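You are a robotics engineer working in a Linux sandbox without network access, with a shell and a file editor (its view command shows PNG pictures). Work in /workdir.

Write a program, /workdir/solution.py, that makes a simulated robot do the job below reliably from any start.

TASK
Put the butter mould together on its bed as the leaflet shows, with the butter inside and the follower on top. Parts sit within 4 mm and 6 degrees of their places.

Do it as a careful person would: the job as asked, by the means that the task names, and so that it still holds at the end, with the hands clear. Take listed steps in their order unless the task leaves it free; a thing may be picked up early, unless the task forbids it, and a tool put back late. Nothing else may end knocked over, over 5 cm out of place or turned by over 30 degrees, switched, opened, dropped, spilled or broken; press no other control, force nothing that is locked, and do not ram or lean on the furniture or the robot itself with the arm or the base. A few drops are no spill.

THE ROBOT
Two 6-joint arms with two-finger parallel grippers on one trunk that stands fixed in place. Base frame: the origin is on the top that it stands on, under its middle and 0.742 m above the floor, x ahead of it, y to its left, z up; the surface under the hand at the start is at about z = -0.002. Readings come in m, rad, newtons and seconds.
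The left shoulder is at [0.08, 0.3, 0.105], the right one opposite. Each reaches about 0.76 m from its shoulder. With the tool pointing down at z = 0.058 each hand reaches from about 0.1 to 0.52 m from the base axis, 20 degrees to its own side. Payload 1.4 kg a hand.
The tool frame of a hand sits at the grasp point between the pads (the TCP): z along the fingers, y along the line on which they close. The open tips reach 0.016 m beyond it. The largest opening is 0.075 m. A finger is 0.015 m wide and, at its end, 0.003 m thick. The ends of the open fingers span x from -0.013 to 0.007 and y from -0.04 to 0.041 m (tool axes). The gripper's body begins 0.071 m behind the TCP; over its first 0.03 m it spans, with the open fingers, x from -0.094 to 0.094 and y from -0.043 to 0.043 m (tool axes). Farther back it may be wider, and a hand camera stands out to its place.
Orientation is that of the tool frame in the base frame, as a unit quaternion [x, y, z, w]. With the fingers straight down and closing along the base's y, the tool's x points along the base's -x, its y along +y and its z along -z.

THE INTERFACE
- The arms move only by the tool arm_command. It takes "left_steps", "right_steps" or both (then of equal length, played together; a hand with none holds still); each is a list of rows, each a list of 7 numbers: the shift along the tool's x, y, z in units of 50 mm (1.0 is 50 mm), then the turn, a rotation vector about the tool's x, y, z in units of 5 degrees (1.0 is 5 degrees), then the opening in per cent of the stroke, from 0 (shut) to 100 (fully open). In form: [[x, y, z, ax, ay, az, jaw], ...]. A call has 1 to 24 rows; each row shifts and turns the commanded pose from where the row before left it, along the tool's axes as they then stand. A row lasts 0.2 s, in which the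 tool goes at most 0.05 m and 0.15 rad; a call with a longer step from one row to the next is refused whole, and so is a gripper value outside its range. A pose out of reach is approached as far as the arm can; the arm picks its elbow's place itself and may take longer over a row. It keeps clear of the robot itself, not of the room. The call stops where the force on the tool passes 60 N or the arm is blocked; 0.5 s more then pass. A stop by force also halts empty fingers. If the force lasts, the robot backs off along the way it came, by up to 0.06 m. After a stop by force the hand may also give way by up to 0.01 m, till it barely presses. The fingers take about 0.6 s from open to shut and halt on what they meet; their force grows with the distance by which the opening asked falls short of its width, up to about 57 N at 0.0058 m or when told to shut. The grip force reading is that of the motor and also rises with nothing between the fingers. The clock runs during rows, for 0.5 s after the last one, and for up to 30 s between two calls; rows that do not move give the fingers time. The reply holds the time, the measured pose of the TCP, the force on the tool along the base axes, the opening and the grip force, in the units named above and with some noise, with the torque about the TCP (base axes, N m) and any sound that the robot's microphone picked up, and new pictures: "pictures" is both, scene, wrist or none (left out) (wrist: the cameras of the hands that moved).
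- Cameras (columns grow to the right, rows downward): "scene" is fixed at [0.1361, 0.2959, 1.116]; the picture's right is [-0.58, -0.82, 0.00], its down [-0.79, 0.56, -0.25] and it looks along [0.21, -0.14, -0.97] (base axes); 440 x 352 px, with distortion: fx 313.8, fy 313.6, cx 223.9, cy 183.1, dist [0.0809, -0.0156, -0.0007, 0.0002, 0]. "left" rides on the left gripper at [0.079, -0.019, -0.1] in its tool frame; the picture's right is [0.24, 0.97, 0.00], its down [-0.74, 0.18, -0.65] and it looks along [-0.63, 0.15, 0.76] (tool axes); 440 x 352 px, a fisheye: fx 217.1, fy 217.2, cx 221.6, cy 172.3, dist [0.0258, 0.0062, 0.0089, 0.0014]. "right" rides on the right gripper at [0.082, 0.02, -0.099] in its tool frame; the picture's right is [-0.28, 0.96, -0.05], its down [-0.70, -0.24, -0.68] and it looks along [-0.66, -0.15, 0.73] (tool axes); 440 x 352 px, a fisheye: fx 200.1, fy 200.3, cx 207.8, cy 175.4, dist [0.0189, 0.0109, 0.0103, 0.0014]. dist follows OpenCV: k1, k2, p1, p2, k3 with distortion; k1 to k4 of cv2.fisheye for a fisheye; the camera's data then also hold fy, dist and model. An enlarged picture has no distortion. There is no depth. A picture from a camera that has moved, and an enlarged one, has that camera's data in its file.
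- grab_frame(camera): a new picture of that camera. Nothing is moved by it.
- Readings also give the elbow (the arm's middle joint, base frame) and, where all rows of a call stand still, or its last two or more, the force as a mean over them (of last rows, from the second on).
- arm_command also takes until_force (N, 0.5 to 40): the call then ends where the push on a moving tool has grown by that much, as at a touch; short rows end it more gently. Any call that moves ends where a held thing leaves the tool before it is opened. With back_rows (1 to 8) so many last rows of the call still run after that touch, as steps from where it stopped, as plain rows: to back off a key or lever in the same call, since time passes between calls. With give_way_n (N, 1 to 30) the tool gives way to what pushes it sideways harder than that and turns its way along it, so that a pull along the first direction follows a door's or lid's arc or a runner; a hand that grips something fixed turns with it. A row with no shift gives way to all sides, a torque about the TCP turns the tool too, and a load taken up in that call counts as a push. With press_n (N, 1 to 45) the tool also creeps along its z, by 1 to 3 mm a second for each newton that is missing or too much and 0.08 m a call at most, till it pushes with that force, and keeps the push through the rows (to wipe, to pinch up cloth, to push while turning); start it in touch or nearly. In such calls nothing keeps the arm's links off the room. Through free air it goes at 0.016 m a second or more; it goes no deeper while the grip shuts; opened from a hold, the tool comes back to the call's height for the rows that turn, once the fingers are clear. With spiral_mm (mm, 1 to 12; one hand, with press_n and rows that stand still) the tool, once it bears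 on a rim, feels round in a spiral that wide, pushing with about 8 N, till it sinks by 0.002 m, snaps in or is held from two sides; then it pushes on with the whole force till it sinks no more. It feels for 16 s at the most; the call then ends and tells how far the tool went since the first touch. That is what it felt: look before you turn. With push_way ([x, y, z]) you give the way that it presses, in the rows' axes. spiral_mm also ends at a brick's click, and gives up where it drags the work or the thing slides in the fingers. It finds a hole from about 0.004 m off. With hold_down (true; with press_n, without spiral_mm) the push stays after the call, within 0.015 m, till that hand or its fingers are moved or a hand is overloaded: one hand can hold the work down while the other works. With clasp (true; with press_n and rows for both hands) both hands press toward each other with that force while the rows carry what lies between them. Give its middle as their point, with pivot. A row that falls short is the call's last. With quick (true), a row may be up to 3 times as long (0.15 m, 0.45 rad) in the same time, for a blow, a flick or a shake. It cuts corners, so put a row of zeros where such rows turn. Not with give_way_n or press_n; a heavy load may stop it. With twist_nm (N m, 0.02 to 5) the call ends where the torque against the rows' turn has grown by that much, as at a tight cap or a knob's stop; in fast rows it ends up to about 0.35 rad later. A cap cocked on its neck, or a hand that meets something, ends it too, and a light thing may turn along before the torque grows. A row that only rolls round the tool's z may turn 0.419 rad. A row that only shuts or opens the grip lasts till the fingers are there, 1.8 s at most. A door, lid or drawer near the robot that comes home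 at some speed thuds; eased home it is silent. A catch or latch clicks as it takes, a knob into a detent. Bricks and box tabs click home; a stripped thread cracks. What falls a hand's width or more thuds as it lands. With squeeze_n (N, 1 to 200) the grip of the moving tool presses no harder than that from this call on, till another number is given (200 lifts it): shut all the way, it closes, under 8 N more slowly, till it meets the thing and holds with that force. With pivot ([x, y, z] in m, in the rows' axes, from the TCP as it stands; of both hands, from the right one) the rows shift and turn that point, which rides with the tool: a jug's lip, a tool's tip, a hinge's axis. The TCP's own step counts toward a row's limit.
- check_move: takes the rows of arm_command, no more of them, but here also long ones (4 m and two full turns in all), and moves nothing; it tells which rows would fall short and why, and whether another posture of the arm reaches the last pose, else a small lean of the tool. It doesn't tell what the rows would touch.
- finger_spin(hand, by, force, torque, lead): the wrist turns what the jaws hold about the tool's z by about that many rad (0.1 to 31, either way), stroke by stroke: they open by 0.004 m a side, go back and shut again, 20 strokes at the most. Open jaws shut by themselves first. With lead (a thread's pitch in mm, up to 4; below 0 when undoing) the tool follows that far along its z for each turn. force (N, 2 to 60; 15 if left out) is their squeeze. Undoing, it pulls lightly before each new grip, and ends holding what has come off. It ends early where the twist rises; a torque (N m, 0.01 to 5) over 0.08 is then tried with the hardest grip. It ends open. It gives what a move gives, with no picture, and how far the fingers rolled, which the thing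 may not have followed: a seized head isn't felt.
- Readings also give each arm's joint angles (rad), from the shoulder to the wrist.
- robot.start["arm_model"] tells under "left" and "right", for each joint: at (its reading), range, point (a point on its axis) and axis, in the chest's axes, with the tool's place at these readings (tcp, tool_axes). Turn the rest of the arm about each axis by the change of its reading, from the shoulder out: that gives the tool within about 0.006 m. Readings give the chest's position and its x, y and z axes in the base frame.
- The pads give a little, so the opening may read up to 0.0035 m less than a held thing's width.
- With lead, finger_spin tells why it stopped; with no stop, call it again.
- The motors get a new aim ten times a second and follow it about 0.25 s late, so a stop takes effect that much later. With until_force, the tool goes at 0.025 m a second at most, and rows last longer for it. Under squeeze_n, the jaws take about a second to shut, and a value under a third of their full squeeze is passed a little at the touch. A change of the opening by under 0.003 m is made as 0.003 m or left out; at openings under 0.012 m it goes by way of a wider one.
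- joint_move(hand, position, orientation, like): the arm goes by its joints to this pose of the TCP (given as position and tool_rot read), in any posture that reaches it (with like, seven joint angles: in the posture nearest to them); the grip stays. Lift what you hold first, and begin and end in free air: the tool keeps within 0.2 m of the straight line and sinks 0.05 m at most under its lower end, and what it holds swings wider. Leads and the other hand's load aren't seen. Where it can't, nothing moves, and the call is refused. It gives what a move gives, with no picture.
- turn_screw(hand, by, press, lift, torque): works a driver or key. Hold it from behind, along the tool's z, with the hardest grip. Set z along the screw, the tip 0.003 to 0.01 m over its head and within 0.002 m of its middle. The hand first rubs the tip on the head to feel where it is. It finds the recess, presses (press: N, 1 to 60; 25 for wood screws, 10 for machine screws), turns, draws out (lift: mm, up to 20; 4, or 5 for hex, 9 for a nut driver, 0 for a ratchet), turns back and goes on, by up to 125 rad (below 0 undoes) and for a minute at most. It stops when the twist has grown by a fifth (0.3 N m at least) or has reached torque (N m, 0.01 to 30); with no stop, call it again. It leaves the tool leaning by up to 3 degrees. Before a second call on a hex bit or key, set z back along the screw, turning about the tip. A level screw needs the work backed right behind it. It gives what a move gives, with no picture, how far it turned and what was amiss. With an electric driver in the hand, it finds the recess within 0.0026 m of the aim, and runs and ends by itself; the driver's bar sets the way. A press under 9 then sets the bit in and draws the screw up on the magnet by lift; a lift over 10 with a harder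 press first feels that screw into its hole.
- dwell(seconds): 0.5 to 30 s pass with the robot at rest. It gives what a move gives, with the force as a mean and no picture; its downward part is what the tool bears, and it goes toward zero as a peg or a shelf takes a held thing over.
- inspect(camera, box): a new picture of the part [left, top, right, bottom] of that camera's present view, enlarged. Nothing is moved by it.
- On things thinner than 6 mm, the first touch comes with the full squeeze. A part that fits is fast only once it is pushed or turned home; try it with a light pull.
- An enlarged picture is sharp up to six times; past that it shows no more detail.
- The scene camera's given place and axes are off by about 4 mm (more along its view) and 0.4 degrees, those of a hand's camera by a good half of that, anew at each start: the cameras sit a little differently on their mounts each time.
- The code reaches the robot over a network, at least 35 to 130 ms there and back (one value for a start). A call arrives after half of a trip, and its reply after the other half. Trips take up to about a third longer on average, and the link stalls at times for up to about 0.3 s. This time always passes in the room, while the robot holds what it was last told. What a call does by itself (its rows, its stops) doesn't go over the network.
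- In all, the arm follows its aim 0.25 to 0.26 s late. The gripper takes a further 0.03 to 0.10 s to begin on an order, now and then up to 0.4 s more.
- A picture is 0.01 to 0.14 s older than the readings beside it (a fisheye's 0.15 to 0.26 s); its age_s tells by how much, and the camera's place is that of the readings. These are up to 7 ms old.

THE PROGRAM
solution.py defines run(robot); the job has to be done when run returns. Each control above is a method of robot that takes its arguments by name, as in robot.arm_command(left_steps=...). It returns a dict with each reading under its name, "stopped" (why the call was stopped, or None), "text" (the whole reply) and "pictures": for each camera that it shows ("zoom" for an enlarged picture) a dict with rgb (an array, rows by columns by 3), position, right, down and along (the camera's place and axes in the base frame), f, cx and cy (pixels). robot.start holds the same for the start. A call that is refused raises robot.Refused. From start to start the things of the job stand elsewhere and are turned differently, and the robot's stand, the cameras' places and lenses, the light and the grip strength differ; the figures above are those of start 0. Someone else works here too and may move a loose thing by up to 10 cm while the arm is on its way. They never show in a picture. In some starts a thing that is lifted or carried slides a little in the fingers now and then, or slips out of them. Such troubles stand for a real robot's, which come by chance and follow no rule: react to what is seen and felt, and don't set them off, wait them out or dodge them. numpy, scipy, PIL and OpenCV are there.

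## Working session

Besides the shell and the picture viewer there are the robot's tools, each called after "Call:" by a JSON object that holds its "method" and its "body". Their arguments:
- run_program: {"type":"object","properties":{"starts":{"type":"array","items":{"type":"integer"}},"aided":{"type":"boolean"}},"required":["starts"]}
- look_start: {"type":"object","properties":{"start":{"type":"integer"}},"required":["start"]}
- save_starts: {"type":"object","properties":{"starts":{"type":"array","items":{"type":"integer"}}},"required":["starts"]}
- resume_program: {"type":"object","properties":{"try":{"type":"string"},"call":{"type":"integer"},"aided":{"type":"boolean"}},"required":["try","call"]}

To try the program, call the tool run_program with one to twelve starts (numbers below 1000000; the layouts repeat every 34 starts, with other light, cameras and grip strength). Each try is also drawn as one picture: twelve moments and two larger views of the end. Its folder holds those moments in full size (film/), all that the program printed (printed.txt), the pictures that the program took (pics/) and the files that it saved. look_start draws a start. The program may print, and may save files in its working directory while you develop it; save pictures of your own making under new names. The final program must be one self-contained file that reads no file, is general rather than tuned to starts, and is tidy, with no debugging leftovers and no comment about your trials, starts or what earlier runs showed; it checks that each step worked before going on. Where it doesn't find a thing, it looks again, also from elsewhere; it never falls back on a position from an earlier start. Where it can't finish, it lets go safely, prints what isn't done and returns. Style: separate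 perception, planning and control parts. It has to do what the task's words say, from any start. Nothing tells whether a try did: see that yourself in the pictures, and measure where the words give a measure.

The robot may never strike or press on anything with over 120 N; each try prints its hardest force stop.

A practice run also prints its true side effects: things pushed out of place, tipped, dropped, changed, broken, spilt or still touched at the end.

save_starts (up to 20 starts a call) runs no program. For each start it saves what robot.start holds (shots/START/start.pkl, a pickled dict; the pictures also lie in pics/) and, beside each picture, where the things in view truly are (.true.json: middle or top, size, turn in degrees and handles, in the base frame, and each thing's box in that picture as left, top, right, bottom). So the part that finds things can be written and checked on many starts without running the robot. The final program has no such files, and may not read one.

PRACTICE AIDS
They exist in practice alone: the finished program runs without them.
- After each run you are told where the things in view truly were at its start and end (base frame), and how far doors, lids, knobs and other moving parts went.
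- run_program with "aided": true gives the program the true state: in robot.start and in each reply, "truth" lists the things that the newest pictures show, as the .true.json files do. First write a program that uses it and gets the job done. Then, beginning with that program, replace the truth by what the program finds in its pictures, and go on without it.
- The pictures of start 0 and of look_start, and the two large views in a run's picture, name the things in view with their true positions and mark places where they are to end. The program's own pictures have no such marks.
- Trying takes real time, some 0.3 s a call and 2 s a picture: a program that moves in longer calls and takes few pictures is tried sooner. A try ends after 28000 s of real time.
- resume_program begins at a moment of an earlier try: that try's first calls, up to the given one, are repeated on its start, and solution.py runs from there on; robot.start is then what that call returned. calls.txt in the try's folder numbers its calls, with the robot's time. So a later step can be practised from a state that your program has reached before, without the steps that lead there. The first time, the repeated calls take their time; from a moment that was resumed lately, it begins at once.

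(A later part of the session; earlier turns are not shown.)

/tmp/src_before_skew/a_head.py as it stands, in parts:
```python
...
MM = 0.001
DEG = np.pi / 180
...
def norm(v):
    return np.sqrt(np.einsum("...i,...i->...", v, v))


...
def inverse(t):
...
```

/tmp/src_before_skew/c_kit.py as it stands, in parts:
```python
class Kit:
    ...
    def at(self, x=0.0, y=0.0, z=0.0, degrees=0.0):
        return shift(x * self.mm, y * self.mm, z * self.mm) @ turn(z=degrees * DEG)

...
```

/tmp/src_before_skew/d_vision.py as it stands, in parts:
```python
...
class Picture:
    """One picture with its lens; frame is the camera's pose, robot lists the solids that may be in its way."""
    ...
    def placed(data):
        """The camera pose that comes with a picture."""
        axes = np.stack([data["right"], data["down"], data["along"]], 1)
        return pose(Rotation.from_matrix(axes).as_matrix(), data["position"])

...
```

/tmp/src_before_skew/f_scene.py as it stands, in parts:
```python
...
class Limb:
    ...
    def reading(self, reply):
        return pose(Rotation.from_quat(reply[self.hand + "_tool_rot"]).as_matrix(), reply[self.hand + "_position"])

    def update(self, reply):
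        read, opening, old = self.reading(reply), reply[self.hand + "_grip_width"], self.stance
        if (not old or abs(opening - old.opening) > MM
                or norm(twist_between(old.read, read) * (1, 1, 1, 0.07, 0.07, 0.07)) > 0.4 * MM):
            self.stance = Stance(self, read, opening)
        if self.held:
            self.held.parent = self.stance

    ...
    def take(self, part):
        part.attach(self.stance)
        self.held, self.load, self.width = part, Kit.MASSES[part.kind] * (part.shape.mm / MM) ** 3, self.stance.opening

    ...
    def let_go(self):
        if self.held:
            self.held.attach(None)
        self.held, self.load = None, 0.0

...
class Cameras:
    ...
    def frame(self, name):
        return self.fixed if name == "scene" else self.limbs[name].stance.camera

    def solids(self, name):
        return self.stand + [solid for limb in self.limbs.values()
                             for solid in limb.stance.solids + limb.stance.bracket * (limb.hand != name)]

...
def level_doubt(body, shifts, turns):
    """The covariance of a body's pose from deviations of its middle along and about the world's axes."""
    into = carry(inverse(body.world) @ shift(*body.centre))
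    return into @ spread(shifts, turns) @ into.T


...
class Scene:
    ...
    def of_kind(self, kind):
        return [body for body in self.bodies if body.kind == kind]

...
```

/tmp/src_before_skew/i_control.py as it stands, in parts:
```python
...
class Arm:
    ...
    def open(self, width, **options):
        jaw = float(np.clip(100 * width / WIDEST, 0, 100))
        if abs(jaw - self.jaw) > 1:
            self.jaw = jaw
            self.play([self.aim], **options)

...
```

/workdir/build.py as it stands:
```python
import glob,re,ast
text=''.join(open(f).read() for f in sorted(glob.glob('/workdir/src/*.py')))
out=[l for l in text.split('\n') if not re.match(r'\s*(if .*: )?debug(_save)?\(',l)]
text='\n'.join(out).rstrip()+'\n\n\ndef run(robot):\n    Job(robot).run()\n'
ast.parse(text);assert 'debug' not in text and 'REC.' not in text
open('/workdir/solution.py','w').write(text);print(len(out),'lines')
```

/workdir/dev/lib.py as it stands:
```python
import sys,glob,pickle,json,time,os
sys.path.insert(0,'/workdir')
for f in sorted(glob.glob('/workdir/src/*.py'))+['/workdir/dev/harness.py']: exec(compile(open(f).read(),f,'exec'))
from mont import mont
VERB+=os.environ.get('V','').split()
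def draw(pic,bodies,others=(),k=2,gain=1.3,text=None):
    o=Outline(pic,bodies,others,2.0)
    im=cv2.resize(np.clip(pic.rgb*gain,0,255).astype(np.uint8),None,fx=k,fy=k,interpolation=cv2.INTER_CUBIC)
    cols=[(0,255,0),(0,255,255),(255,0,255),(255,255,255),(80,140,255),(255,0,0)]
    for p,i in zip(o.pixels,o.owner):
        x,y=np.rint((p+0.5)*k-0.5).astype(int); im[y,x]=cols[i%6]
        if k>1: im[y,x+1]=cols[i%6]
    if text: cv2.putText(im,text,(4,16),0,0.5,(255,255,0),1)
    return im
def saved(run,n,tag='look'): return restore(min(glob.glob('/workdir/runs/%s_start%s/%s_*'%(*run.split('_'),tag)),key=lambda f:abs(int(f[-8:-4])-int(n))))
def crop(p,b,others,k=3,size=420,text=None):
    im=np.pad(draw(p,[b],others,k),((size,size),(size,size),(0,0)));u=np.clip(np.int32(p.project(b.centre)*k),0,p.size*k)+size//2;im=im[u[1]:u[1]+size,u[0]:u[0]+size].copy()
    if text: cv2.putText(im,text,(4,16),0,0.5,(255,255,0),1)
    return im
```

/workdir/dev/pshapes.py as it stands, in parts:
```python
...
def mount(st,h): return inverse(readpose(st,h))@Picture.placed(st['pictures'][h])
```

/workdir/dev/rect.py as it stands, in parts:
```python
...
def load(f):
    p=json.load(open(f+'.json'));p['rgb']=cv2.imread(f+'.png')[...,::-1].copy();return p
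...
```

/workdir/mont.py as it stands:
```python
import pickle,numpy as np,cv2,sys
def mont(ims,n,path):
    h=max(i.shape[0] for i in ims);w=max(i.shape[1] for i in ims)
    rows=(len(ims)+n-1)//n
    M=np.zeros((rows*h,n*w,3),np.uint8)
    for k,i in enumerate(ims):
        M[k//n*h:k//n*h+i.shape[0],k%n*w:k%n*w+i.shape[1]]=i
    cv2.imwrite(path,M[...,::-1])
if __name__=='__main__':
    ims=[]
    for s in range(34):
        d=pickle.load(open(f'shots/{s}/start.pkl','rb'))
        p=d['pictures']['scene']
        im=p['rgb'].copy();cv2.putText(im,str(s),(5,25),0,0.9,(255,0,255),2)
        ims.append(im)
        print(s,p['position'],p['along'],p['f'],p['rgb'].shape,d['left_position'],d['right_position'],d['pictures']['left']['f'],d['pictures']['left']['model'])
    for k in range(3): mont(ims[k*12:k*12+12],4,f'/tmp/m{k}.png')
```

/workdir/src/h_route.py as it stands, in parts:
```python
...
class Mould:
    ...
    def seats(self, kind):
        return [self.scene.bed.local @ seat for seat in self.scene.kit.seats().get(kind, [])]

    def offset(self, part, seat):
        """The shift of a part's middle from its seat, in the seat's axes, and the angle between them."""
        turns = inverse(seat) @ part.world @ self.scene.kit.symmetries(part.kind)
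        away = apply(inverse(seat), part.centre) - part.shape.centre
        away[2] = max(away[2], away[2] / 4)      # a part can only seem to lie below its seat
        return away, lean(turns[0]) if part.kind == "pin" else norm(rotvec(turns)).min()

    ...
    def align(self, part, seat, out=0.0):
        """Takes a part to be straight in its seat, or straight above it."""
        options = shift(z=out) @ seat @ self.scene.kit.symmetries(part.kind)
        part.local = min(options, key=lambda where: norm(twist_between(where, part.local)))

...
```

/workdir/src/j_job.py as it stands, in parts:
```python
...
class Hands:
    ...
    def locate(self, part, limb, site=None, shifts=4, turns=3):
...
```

```bash
cd /workdir && cat runs/083_start668/pics/796_left.json; echo; cat > dev/r668.py <<'EOF'
exec(open('/workdir/dev/lib.py').read())
VERB+='aim marks look follow WEED'.split()
job=saved('085_668',912,'ck');S=job.scene;C=S.cameras;M=job.mould;L=C.limbs['left'];d='/workdir/runs/083_start668/pics/'
st=pickle.load(open('/workdir/shots/668/start.pkl','rb'));mount={h:inverse(l.reading(st))@Picture.placed(st['pictures'][h]) for h,l in C.limbs.items()}
def data(n):
    f=glob.glob(d+'%d_*.json'%n)[0];j=json.load(open(f));j['rgb']=cv2.imread(f[:-4]+'png')[...,::-1].copy();return j
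def setup(n,opening):
    ds=[data(n+k) for k in range(4)];names=['left','scene','left','right']
    for h,j,o in (('left',ds[0],opening),('right',ds[3],.075)):
        T=Picture.placed(j)@inverse(mount[h]);C.limbs[h].update({h+'_position':T[:3,3],h+'_tool_rot':Rotation.from_matrix(T[:3,:3]).as_quat(),h+'_grip_width':o})
    ps=[Picture(j,C.frame(h),C.solids(h)) for j,h in zip(ds,names)];C.whole=lambda h:ps[0];C.close_ups=lambda p:ps[1:];return ps
b=S.of_kind('butter')[0];seat=M.seats('butter')[0];ims=[]
def state():
    print('   ',*['%s %.1f/%.1f m%d'%(p.kind[:3],*(lambda o:(norm(o[0])/MM,o[1]/DEG))(min((M.offset(p,s) for s in M.seats(p.kind)),key=lambda o:norm(o[0]))),p.misses) for p in S.bodies if M.seats(p.kind) and p.kind!='follower'])
ps=setup(782,.0485);b.local=seat@S.kit.at(z=63);L.take(b)
for n,o in ((782,.0485),(796,.0485),(802,.0585),(807,.075),(813,.075)):
    if n==802: L.let_go();M.align(b,seat)
    ps=setup(n,o);print('==',n,S.locate(b,L,level_doubt(b,3,2),seat if n==782 else None));state()
    if n in (796,802,807): ims+=[cv2.resize(draw(p,[x for x in S.bodies if x.kind!='leaflet'],S.bodies,1),(440,352)) for p in (ps[0],ps[1],ps[3])]
mont(ims,3,'/tmp/a.png')
EOF
timeout 400 python dev/r668.py 2>&1 | cut -c1-210
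```

```text
{"position": [0.2888, 0.1456, 0.0603], "right": [-0.8068, 0.5905, -0.0194], "down": [-0.1219, -0.1341, 0.9834], "along": [0.5781, 0.7959, 0.1801], "f": 205.1, "cx": 233.2, "cy": 177.1, "fy": 205.3, "dist": [0.007, -0.0068, 0.0092, 0.0007], "model": "fisheye", "age_s": 0.195}
aim [0.39 [-0.34 0.87 2.02 -0.19 -0.09 -0.09]]
marks bed:0.59/598 sid:0.50/328 sid:0.39/619 bar:0.27/340 bar:0.43/132 end:0.48/85 end:0.26/108
look butter held 4 0.54 159 0.50 0.58 all 0.45 body [0.44 0.79 0.33 1.99 -0.03 -0.37] hand [-0.03 1.24 1.10 -0.23 0.06 -0.01]
== 782 True
    sid 0.3/0.3 m0 sid 0.5/0.3 m0 end 0.6/0.5 m0 end 0.1/0.3 m0 but 60.2/1.9 m0 bar 0.9/0.4 m0 bar 1.1/1.3 m0 pin 0.6/0.0 m0 pin 0.2/0.0 m0
aim [0.42 [-1.41 0.64 0.04 -0.06 -0.50 0.08]]
marks bed:0.58/617 sid:0.60/163 sid:0.56/327 bar:0.23/427 bar:0.41/129 end:0.37/62 end:0.68/54
look butter held 4 0.80 68 -0.07 0.21 all 0.57 body [0.61 4.29 -1.05 6.11 -0.39 0.56] hand [-0.89 0.13 -0.04 0.01 -0.10 -0.13]
follow bar 0.24 489 [0.24 -0.25 -0.15 0.21 0.07 0.85]
== 796 True
    sid 0.3/0.4 m0 sid 0.7/0.3 m0 end 0.6/0.5 m0 end 0.1/0.3 m0 but 33.9/7.8 m0 bar 1.1/0.4 m0 bar 1.1/1.3 m1 pin 0.6/0.0 m0 pin 0.2/0.0 m0
aim [0.33 [-0.28 1.81 0.04 -0.10 0.02 0.26]]
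marks bed:0.46/671 sid:0.11/365 sid:0.08/577 bar:0.11/122 bar:0.09/475 end:0.05/60 end:0.31/114
look butter  4 0.61 84 0.20 0.00 all 0.47 body [2.03 -1.04 -0.83 0.14 -0.12 -0.27] hand [-0.08 -0.78 -0.25 0.11 -0.02 -0.13]
follow side 0.17 392 [-10.63 -10.58 0.16 7.59 -0.22 -6.72]
follow side 0.23 502 [-10.71 9.64 -0.44 11.38 0.58 -5.00]
follow bar 0.22 152 [-13.59 16.50 -0.74 -0.08 -0.70 -2.41]
follow bar 0.16 508 [-13.63 -8.75 0.83 0.70 0.28 1.86]
follow end 0.17 94 [-1.63 3.27 -0.23 2.46 -0.04 0.40]
== 802 True
    sid 0.3/0.4 m1 sid 0.7/0.3 m1 end 0.6/0.5 m1 end 0.2/0.3 m0 but 2.3/0.3 m0 bar 1.1/0.4 m1 bar 1.1/1.3 m2 pin 0.6/0.0 m0 pin 0.2/0.0 m0
aim [0.37 [-0.13 -0.61 1.41 0.11 -0.01 0.28]]
marks bed:0.52/824 sid:0.22/752 sid:0.31/631 bar:0.12/464 end:0.28/148 bar:0.14/231 end:0.05/137
look butter  4 0.71 100 0.62 0.30 all 0.43 body [-8.44 -0.16 0.30 0.14 0.16 1.20] hand [-0.10 -0.41 0.60 0.08 -0.00 0.20]
follow side 0.23 741 [-1.48 -8.49 2.08 -9.05 1.19 -0.12]
follow bar 0.20 473 [-1.13 8.54 0.24 2.01 0.60 -5.28]
follow bar 0.14 282 [0.03 -14.80 -0.70 -0.34 -0.79 0.11]
follow end 0.06 166 [-0.69 2.60 -0.06 -1.64 -0.08 -3.42]
== 807 True
    sid 0.3/0.4 m2 sid 2.1/0.9 m0 end 0.6/0.5 m2 end 1.3/0.3 m0 but 6.5/1.0 m0 bar 1.1/0.4 m2 bar 1.1/1.3 m3 pin 0.6/0.0 m0 pin 0.2/0.0 m0
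aim [0.33 [-0.17 -0.49 0.61 0.10 -0.05 0.18]]
marks bed:0.55/808 sid:0.22/788 sid:0.32/553 bar:0.14/288 end:0.05/142 bar:0.10/404 end:0.19/146
look butter  4 0.65 104 0.57 0.26 all 0.47 body [-0.49 -0.17 0.75 -0.07 -0.09 0.06] hand [-0.21 -0.48 0.31 0.06 -0.02 0.16]
follow side 0.26 915 [-0.44 1.50 0.86 -0.05 -0.55 -0.70]
follow bar 0.18 307 [-0.52 1.62 -1.00 0.05 -0.61 1.02]
follow end 0.05 171 [3.28 2.40 0.33 -1.15 0.04 -2.60]
follow bar 0.17 430 [-14.20 5.34 0.48 0.36 0.20 -2.01]
follow end 0.30 124 [0.42 9.62 0.24 -0.11 -0.30 -6.05]
== 813 True
    sid 0.3/0.4 m3 sid 2.4/1.1 m0 end 0.6/0.5 m3 end 1.3/0.3 m1 but 7.1/1.0 m0 bar 1.1/0.4 m3 bar 1.1/1.3 m4 pin 0.6/0.0 m0 pin 0.2/0.0 m0
```

View /tmp/a.png

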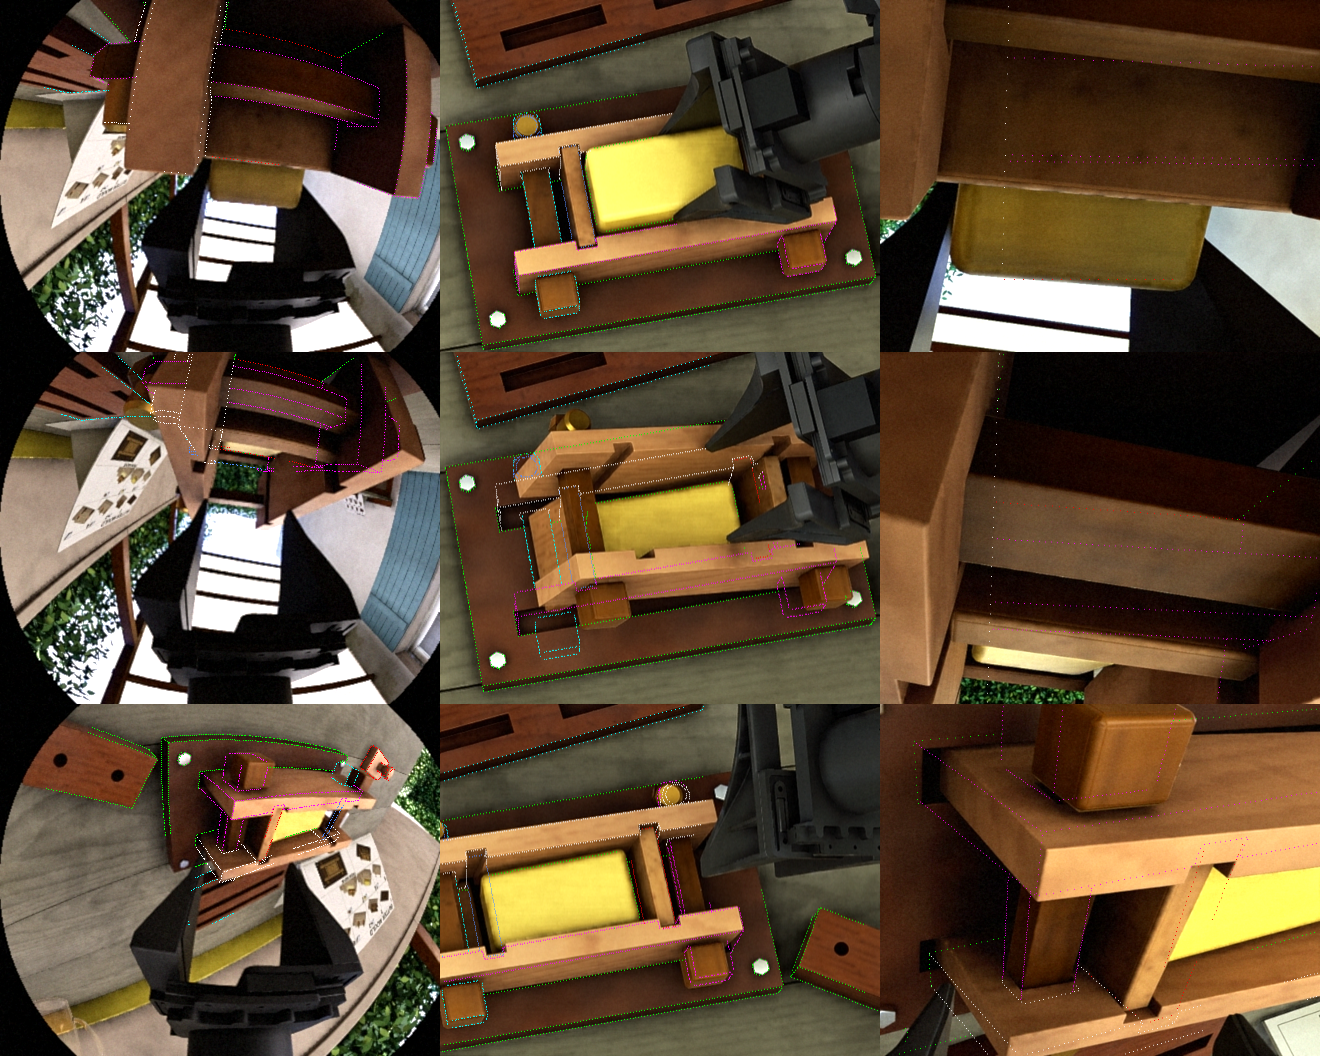

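```bash
cd /workdir && python build.py && diff solution.py final_083.py.txt | head -5; wc -l src/*.py solution.py; ls runs | tail -20; df -h . | tail -1
```

```text
3300 lines
   201 src/a_head.py
   238 src/b_shapes.py
   227 src/c_kit.py
   266 src/d_vision.py
   381 src/e_search.py
   588 src/f_scene.py
   197 src/g_room.py
   557 src/h_route.py
   215 src/i_control.py
   469 src/j_job.py
  3303 solution.py
  6642 total
078_start367
079_start366
079_start367
080_start634
080_start638
081_start638
082_start638
083_start668
083_start669
083_start670
083_start671
083_start672
083_start673
083_start674
083_start675
083_start676
083_start677
084_start670
085_start668
085_start676
/dev/vda        252G   31G   51G  38% /
```

```bash
cd /workdir && cat src/j_job.py
```

```text
# ======================================================================================
# The job
# ======================================================================================

class Hands:
    """What the two arms do together: look at things, and take, place and push them."""

    OVERVIEW = dict(right=[(0.2, -0.1, 1.33, 1.42, 0, 0), (0.45, -0.2, 1.25, 1.4, -0.55, 1.5)],
                    left=[(0.5, -0.1, 1.33, 1.42, 0, 0), (1.2, -0.25, 1.6, 1.4, 0.6, -1.85)])
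    MORE_VIEWS = [("left", (-0.35, -0.1, 1.4, 1.4, 0.7, -1.15)), ("left", (0.5, -0.1, 1.4, 1.4, 0.6, -1.5)),
                  ("right", (0.9, -0.1, 1.35, 1.4, -0.6, 1.3)), ("left", (0.0, -0.2, 1.3, 1.2, 0.0, 0.0))]

    def __init__(self, robot):
        self.limbs = {hand: Limb(hand, robot.start) for hand in HANDS}
        self.arms = {limb: Arm(robot, limb, self.limbs) for limb in self.limbs.values()}
        self.cameras = Cameras(robot, self.limbs)
        self.scene = Scene(self.cameras)
        self.mould = Mould(self.scene)
        self.butter_slips = 0       # each makes the next grip on it firmer

    def other(self, limb):
        return next(other for other in self.arms if other is not limb)

    def empty(self):
        return [limb for limb in self.arms if not limb.held]

    def room(self, limb):
        other = self.other(limb)
        return Room(self.scene, limb, limb.held,
                    Room(self.scene, other).bulk([other.posture], other.stance.opening, other.cargo))

    def travel(self, limb, posture, right_of_way=True):
        """Takes an arm to a posture; if the other one is idle and bars the way, it is sent aside."""
        try:
            path = self.room(limb).path(posture)
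        except Trouble:
            if right_of_way and not self.other(limb).held:
                path = Room(self.scene, limb, limb.held).path(posture)
                debug("MAKEWAY", limb.hand)
                self.watch(limb, list(path[5::6]), limb.kin.forward(path[-1:])[:, :3, 3])
            path = self.room(limb).path(posture, 1)
        debug("travel", limb.hand, posture)
        self.arms[limb].travel(path, 0.8 if limb.held else 1.0)

    # ---- looking ----

    def survey(self):
        """The first look round, from high postures that are safe before anything is known."""
        scene, cameras = self.scene, self.cameras
        for hand, postures in self.OVERVIEW.items():
            self.arms[self.limbs[hand]].visit(postures)
            cameras.measure_mount(hand)
        points = area(scene.WORK_MIDDLE, scene.WORK_RADIUS, scene.level)
        pictures = [cameras.mosaic(name, points) for name in cameras.lenses]
        for hand, posture in self.MORE_VIEWS:
            self.arms[self.limbs[hand]].visit([posture])
            pictures.append(cameras.mosaic(hand, points))
            debug_save("survey", (scene, pictures), None)
            scene.survey(pictures)
            debug("survey", scene.missing(), scene.kit.scale)
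            if scene.holder and scene.of_kind("leaflet"):
                break
            pictures = pictures[-2:] + [cameras.mosaic("scene", points)]

    def explore(self):
        """Looks for what is missing, closely, where the table has not been seen well."""
        points, weights = self.scene.blind_spots()
        for limb in sorted(self.empty(), key=lambda limb: norm(points - limb.kin.foot) @ weights):
            posture, quality = self.room(limb).lookout(points, weights, 0.27,
                                                       other_eye=self.cameras.fixed.local[:3, 3], inertia=0)
            weights = weights * (1 - 0.8 * quality)
            with contextlib.suppress(*MISHAPS):
                self.post(limb, posture)
        around = np.concatenate([points + step for step in 0.04 * np.vstack([np.eye(3), -np.eye(3)[:2]])])
        pictures = [self.cameras.mosaic(name, around) for name in ["scene"] + [limb.hand for limb in self.empty()]]
        debug_save("survey", (self.scene, pictures), self.scene.kit)
        self.scene.survey(pictures)
        debug("explored", self.scene.missing())

    def post(self, limb, posture):
        """Takes an empty hand to a posture from which it is to look."""
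        if norm(posture - limb.posture) > 0.01:
            self.travel(limb, posture, False)
        self.arms[limb].open(WIDEST)

    def watch(self, limb, postures, points):
        """Sends the other arm out of the way of these postures, to where its camera sees the points."""
        idle, stance = self.other(limb), self.other(limb).stance
        taken = Room(self.scene, limb).bulk(postures + [limb.posture], WIDEST)
        self.post(idle, self.room(idle).lookout(points, np.ones(len(points)), 0.33, taken,
                                                self.cameras.fixed.local[:3, 3])[0])
        if idle.stance is not stance:
            self.scene.register(self.cameras.whole(idle.hand))

    def locate(self, part, limb, site=None, shifts=4, turns=3):
        doubt = level_doubt(part, (shifts, shifts, shifts / 2), turns)
        if part is limb.held:
            into = carry(inverse(part.local) @ inverse(PAD))
            askew = np.arccos(np.abs(part.local[1, :3]).max()) / DEG * (part.kind not in ("pin", "follower"))
            doubt = into @ spread((shifts, 0.7, shifts), (1 + askew / 2, 2 * turns, 1.5 + askew / 4)) @ into.T
        if not self.scene.locate(part, limb, doubt, site):
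            raise Trouble("the %s is not where it was" % part.kind)

    def examine(self, parts):
        """Looks at some parts from the best places that the empty hands can take; gives those that were not seen."""
        points = np.concatenate([apply(part.world, part.shape.corners[::5]) for part in parts])
        points = points[points[:, 2] >= np.median(points[:, 2])] + 0.004 * UP
        limbs = sorted(self.empty(), key=lambda limb: norm(points.mean(0) - limb.kin.foot))
        for limb in limbs:
            with contextlib.suppress(*MISHAPS):
                self.post(limb, self.room(limb).lookout(points, np.ones(len(points)), 0.24, None,
                                                        self.cameras.fixed.local[:3, 3], 0)[0])
        return [part for part in parts if not any(self.scene.locate(part, limb, level_doubt(part, shifts, 0.7 * shifts))
                                                  for limb, shifts in zip(limbs * 2, (2.5, 5)))]

    # ---- handling ----

    def fetch(self, leg):
        """Picks a part up; False if it lies so far from where it was thought to that a new plan is needed."""
        part, limb = leg.part, leg.limb
        self.watch(limb, leg.postures(leg.spot.track) + leg.postures(self.mould.way_out(part)),
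                   apply(leg.spot.track[1], dots(part.shape)))
        if not self.grasp(leg):
            return False
        lift = self.mould.way_out(part)
        limb.take(part)
        taken, middle = limb.tool, apply(part.local, part.shape.centre)
        self.arms[limb].glide(lift[0] @ inverse(lift[1]) @ taken, 5 * MM)
        self.locate(part, limb)
        slide = apply(limb.tool, middle)[2] - part.centre[2]
        if part.kind == "butter" and slide > 4 * MM:
            self.butter_slips += 1
            self.arms[limb].glide(shift(z=slide) @ taken)
            self.release(limb)
        return part is limb.held

    def grasp(self, leg):
        """Closes in on a part, looking on the way, and shuts the fingers on it; False if it has moved too far."""
        part, limb, arm = leg.part, leg.limb, self.arms[leg.limb]
        planned, room = part.world @ leg.grip, Room(self.scene, limb, part)
        openings = np.minimum(leg.width + 2 * np.array([0.011, 0.007, FINGER_GAP]), WIDEST)
        self.travel(limb, limb.kin.solve(planned @ shift(z=-APPROACH)))
        arm.open(max(limb.stance.opening, openings[0]))
        for back, shifts, turns, within in ((0.028, 4, 3, 2 * MM), (0, 2, 2, 1.2 * MM)):
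            self.locate(part, limb, shifts=shifts, turns=turns)
            tool = part.world @ leg.grip
            if (size_of(twist_between(planned, tool), 0.05) > 0.012
                    or room.margin(limb.kin.solve(tool @ shift(z=-back))) < 0):
                return False
            arm.open(max(openings,
                         key=lambda opening: min(room.clearance(limb.kin.solve(tool)[None], opening)[0][0], 0.004)))
            if not back and limb.stance.opening < leg.width + 2 * FINGER_GAP:
                arm.glide(tool @ shift(z=-0.02), 0.7 * MM)
            arm.glide(tool @ shift(z=-back), within)
        if norm(arm.miss()[:3]) > 2 * MM:
            arm.relax()
        if part.kind in ("side", "end") and 0.8 < abs(leg.grip[1, 1]) < 0.995 and lean(part.world) < 15 * DEG:
            self.square_up(leg)
        if part.kind == "butter":
            arm.pinch(leg.width, min(6.5 + 0.6 * self.butter_slips, 8.3))
        else:
            arm.shut(200)
        if part.kind == "pin" and 0.1 < abs(leg.grip[2, 1]) < 0.9:
            self.swing_round(leg)
        if not -11 * MM < limb.stance.opening - leg.width < 3 * MM or limb.stance.opening < 3 * MM:
            raise Trouble("the fingers missed the %s" % part.kind)
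        return True

    def square_up(self, leg):
        """Leans a board over on its foot till it is square to fingers that have come at it askew."""
        arm, part, closing = self.arms[leg.limb], leg.part, leg.grip[:3, 1]
        leaning, tips = part.local @ turn(x=np.arctan(closing[2] / closing[1])), apply(leg.grip, (0, 0, 0.01))
        arm.open(leg.width + 2 * MM)
        across = shift(*(apply(leaning, tips) - apply(part.local, tips)))
        arm.glide(across @ part.local @ leg.grip @ shift(z=0.006), 2 * MM)
        part.local = leaning

    @staticmethod
    def swing_round(leg):
        """Takes a pin to have swung square to fingers that have shut askew on its shaft."""
        part, closing = leg.part, leg.grip[:3, 1]
        hub = shift(z=leg.grip[:3, 3] @ closing / closing[2])
        part.local = part.local @ hub @ turn(*unit(np.cross(closing, UP)) * np.arcsin(closing[2])) @ inverse(hub)
        leg.width = np.ptp(part.shape.blocks[-1, 1])

    def deliver(self, leg):
        """Leads the held part along its track and lets it go there, unless it has shifted and needs a new plan."""
        part, limb, arm, track = leg.part, leg.limb, self.arms[leg.limb], leg.spot.track
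        self.watch(limb, leg.postures(track), apply(track[1], dots(part.shape)))
        if self.mould.entered(part)[0] is None:
            self.travel(limb, limb.kin.solve(track[0] @ inverse(part.local)))
        for _ in range(1 if part.kind in ("bar", "pin") else 2):
            self.locate(part, limb, track[-1])
            if size_of(twist_between(leg.grip, inverse(part.local)), 0.06) > 6 * MM:
                return None
            if leg.relay:
                return self.take_over(leg.relay)
            arm.glide(track[0] @ inverse(part.local), 2 * MM)
            arm.glide(track[1] @ inverse(part.local), 1.2 * MM)
            self.locate(part, limb, track[-1], 1.5, 1)
            arm.glide(track[1] @ inverse(part.local), 1.0 * MM)
            through = all(arm.ease(where @ inverse(part.local), part.kind not in ("pin", "butter"))
                          for where in track[2:])
            arm.relax()
            seen = self.scene.locate(part, limb, level_doubt(part, 1.5, 1.5)) or part.kind != "butter"
            away, angle = self.mould.offset(part, track[-1])
            debug("placed", part.kind, through, away / MM, angle / DEG)
            if seen and norm(away) < (6 if len(track) == 3 else 4 if through else 2.5) * MM and angle < 6 * DEG:
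                return self.release(limb)
            if part.kind != "bar":
                arm.glide(shift(*(track[0] - track[-1])[:3, 3]) @ track[-1] @ inverse(part.local))
        raise Trouble("the %s does not go in" % part.kind)

    def draw_out(self, part):
        """Pulls a held bar out of the mortise that it is in."""
        limb, out = next(limb for limb in self.arms if limb.held is part), self.mould.entered(part)[1]
        if part.kind == "bar" and out is not None:
            if not self.arms[limb].ease(part.world @ shift(out) @ self.scene.kit.at(-128) @ inverse(part.local)):
                raise Trouble("the bar does not come out")

    def take_over(self, leg):
        """Takes a part out of the other hand."""
        giver = self.other(leg.limb)
        if self.grasp(leg):
            giver.let_go()
            leg.limb.take(leg.part)
            self.withdraw(giver)
            self.locate(leg.part, leg.limb)

    def withdraw(self, limb):
        self.arms[limb].open(limb.stance.opening + 2 * FINGER_GAP + 2 * MM)
        self.arms[limb].glide(limb.tool @ shift(z=-APPROACH))

    def release(self, limb):
        part = limb.held
        limb.let_go()
        self.withdraw(limb)
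        seat = self.mould.entered(part)[0]
        if seat is not None and part.kind != "bar":
            self.mould.align(part, seat)
        self.locate(part, limb, shifts=3, turns=2)
        debug("released", part.kind, [(self.mould.offset(part, seat)[0] / MM, self.mould.offset(part, seat)[1] / DEG) for seat in [seat] if seat is not None])

    def push(self, leg):
        """Pushes a part along a track with shut fingers."""
        part, limb, arm, track = leg.part, leg.limb, self.arms[leg.limb], leg.spot.track
        run_up = inverse(track[0]) @ part.local
        self.watch(limb, leg.postures(track) + leg.postures(track[:2]), apply(track[-1], dots(part.shape)))
        arm.shut(200)
        self.travel(limb, limb.kin.solve(track[0] @ leg.grip @ shift(z=-APPROACH)))
        self.locate(part, limb)
        if norm(twist_between(track[0] @ run_up, part.local)[:3]) > 6 * MM:
            return
        arm.glide(track[0] @ leg.grip, 1.5 * MM)
        all(arm.ease(where @ leg.grip) for where in track[2:])
        arm.relax()
        start, part.local = part.local, limb.tool @ inverse(leg.grip) @ blend(np.eye(4), run_up, -0.3)
        arm.glide(limb.tool @ inverse(leg.grip) @ inverse(run_up) @ leg.grip)
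        arm.glide(limb.tool @ shift(z=-APPROACH))
        if self.mould.entered(part)[0] is None:
            self.trace(part, limb, start)
        else:
            self.locate(part, limb)
        debug("pushed", md(twist_between(track[-1], part.local)))

    def trace(self, part, limb, start):
        """Finds a part on the way along which it was shoved; it may have slid off the fingers early."""
        end = part.local
        for share in (1, 0.65, 0.3, 0):
            part.local = blend(start, end, share)
            if self.scene.locate(part, limb, level_doubt(part, (12, 12, 6), 9)):
                break
        moved, planned = (norm(apply(where, part.shape.corners) - apply(start, part.shape.corners)).mean()
                          for where in (part.local, end))
        if moved < 0.3 * planned:
            raise Trouble("the %s has not gone where it was pushed" % part.kind)

    def back_off(self, limb):
        """Frees a hand from where a step broke off."""
        arm, part = self.arms[limb], limb.held
        arm.relax()
        arm.await_fingers()
        if part and not limb.still_holds():
            limb.let_go()
            self.scene.lose(part)
            self.butter_slips += part.kind == "butter"
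        if limb.held:
            lift = self.mould.way_out(part)
            if gaps_between(self.room(limb).bodies, apply(limb.tool, limb.cargo)).min() < 0.01 or part.centre[2] < 0.05:
                arm.glide(lift[0] @ inverse(lift[1]) @ limb.tool)
            self.locate(part, limb, shifts=8, turns=10)
        elif self.room(limb).clearance(limb.posture[None], limb.stance.opening)[0][0] < 0.01:
            arm.open(limb.stance.opening + 2 * FINGER_GAP * (arm.jaw == 0))
            arm.glide(limb.tool @ shift(z=-APPROACH))


class Job:
    """Looks, plans and moves, one carry at a time, till every part has been seen in its seat."""

    MOST_STEPS, MOST_SETBACKS, MOST_LOOKS = 100, 10, 8

    def __init__(self, robot):
        self.hands = Hands(robot)
        self.scene, self.mould, self.planner = self.hands.scene, self.hands.mould, Planner(self.hands.scene)
        self.part, self.goals = None, []        # what is being handled, and where it is to go
        self.offers, self.stage = 0, None       # how often it was taken there with this grip, and what was due at first
        self.block_place = None                 # where the pin holder belongs, if it had to be moved
        self.looks, self.pushes, self.checked = 4, {}, False

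    def run(self):
        try:
            self.hands.survey()
            for _ in range(self.MOST_STEPS) if self.scene.bed else ():
                if not self.attempt():
                    break
        except MISHAPS as trouble:
            print("Stopped: %s." % trouble)
        finally:
            self.finish()

    def attempt(self):
        """Does one step, or recovers from it; False when there is no more to do."""
        try:
            return self.step()
        except MISHAPS as trouble:
            debug("TROUBLE", trouble if isinstance(trouble, Trouble) else traceback.format_exc())
            self.planner.whim += 1
            self.recover()
            if self.planner.whim > self.MOST_SETBACKS:
                raise trouble
            return True

    def recover(self):
        for limb in self.hands.arms:
            limb.setbacks.append(limb.posture)
            with contextlib.suppress(*MISHAPS):
                self.hands.back_off(limb)
        if self.part in self.scene.bodies and not self.part.parent:
            self.check_on(self.part)
        disturbed = [body for body in self.scene.marks() if body.misses and self.mould.entered(body)[0] is not None]
        if disturbed and self.part and self.part.parent:
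            self.hands.examine(disturbed)
        self.looks = 3 * bool(self.scene.lost)

    def check_on(self, body):
        if self.hands.examine([body]):
            self.scene.lose(body)
            self.looks = 3

    def step(self):
        if self.part and self.part.parent:
            return self.bring()
        self.part, kind = None, self.due()
        strays = [body for body in self.scene.bodies if body.misses > 1 and body.kind in Kit.MASSES]
        if strays and kind:
            self.check_on(strays[0])
        elif self.scene.missing() and (self.looks > 0 or kind and not self.waiting(kind)):
            if self.looks <= -self.MOST_LOOKS:
                return False
            self.looks -= 1
            self.hands.explore()
        elif kind:
            self.checked = False
            self.advance(kind)
        elif self.block_place is not None and self.scene.of_kind("block"):
            goals = [from_above(shift(x, y) @ self.block_place, 100 * np.hypot(x, y))
                     for x, y in itertools.product((-0.015, 0, 0.015), repeat=2)]
            if self.carry(self.planner.carry(self.scene.of_kind("block")[0], goals, True), goals):
                self.block_place = None
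        elif not self.checked:
            self.checked = True
            self.hands.examine([part for part in self.scene.bodies
                                if part.kind != "butter" and self.mould.entered(part)[0] is not None])
        else:
            return False
        return True

    def due(self):
        """The kind of part that comes next."""
        self.mould.straighten()
        return next((kind for kind in self.mould.undone() if not self.past_mending(kind)), None)

    def waiting(self, kind):
        return [part for part in self.scene.of_kind(kind) if not self.mould.sits(part)]

    def past_mending(self, kind):
        """Tells whether parts are built in by later ones and have already been pushed in vain."""
        order = list(self.scene.kit.seats())
        later = [part for other in order[order.index(kind) + 1:] for part in self.scene.of_kind(other)]
        return any(map(self.mould.sits, later)) and all(self.pushes.get(part, 0) >= 2 for part in self.waiting(kind))

    def advance(self, kind):
        """Does one step toward filling the seats of one kind."""
        mould, planner = self.mould, self.planner
        parts = [part for part in self.waiting(kind) if mould.litters(part) and planner.whim < 3] or self.waiting(kind)
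        for part in parts:
            seat, out = mould.entered(part)
            if seat is None or mould.stands_free(part) or kind == "bar" and out > 37 * self.scene.kit.mm:
                continue
            if self.pushes.get(part, 0) < 2:
                self.part, self.pushes[part] = part, self.pushes.get(part, 0) + 1
                leg = planner.push_home(part)
                if leg:
                    debug("PUSH", kind, out / MM, leg.limb.hand, leg.cost)
                    return self.hands.push(leg)
        leg = planner.cheapest([planner.carry(part, mould.ways_in(part)) for part in parts])
        cost = leg.cost if leg else np.inf
        for part in parts if cost > planner.DEAR else ():
            shove = planner.shove(part, cost)
            bound = min(cost, shove.cost + planner.DEAR) if shove else cost
            clearing = planner.clearing(part, mould.ways_in(part), bound)
            if clearing:
                debug("CLEAR", kind, cost, clearing[0].part.kind)
                if clearing[0].part.kind == "block" and self.block_place is None:
                    self.block_place = clearing[0].part.local
                return self.carry(*clearing)
            if shove:
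                debug("SHOVE", kind, cost, shove.cost, shove.limb.hand, part.world, shove.spot.track[-1])
                self.part = part
                return self.hands.push(shove)
        self.part = parts[0]
        return self.carry(leg, leg and mould.ways_in(leg.part))

    def carry(self, leg, goals):
        if not leg:
            raise Trouble("the hands cannot get at what comes next")
        debug("LEG", leg.part.kind, leg.limb.hand, leg.cost, leg.grip, leg.part.world, leg.spot.track[-1])
        self.part, self.goals, self.offers, self.stage = leg.part, goals, 0, self.due()
        return self.hands.fetch(leg) and self.bring()

    def bring(self):
        """Takes the held part toward its goals; it is set down if that keeps failing or has undone an earlier step."""
        self.offers += 1
        threaded = self.part.kind == "bar" and self.mould.entered(self.part)[0] is not None
        goals = self.mould.ways_in(self.part) if threaded else self.goals
        hopeful = self.offers == 1 or self.offers < 4 + 2 * threaded and self.due() == self.stage
        leg = hopeful and self.planner.carry(self.part, goals, threaded) or self.set_down()
        debug("BRING", bool(leg.relay), leg.cost, leg.grip, leg.spot.track[-1])
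        self.pushes.pop(self.part, None)
        self.hands.deliver(leg)
        if self.mould.entered(self.part)[0] is not None:
            self.planner.whim = 0
        return True

    def set_down(self):
        self.hands.draw_out(self.part)
        for rest in (self.scene.kit.rests(self.part.kind)[0], None):
            leg = self.planner.carry(self.part, self.planner.free_spots(self.part, rest=rest), True)
            if leg:
                return leg
        raise Trouble("there is no place to set the %s down" % self.part.kind)

    def finish(self):
        """Leaves the hands empty and clear, and tells what is not done."""
        for limb in self.hands.arms if self.scene.bed else ():
            with contextlib.suppress(*MISHAPS):
                if limb.held:
                    self.hands.deliver(self.set_down())
            with contextlib.suppress(*MISHAPS):
                if limb.held and self.mould.entered(limb.held)[0] is not None:
                    self.hands.release(limb)
                self.hands.back_off(limb)
        for limb in self.hands.empty() * 2 if self.scene.bed else ():
            with contextlib.suppress(*MISHAPS):
                self.hands.post(limb, np.array(self.hands.OVERVIEW[limb.hand][0]))
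        undone = self.mould.undone() if self.scene.bed else list(self.scene.kit.seats())
        print("Not in place: %s." % ", ".join(undone) if undone else "The mould is put together.")
```

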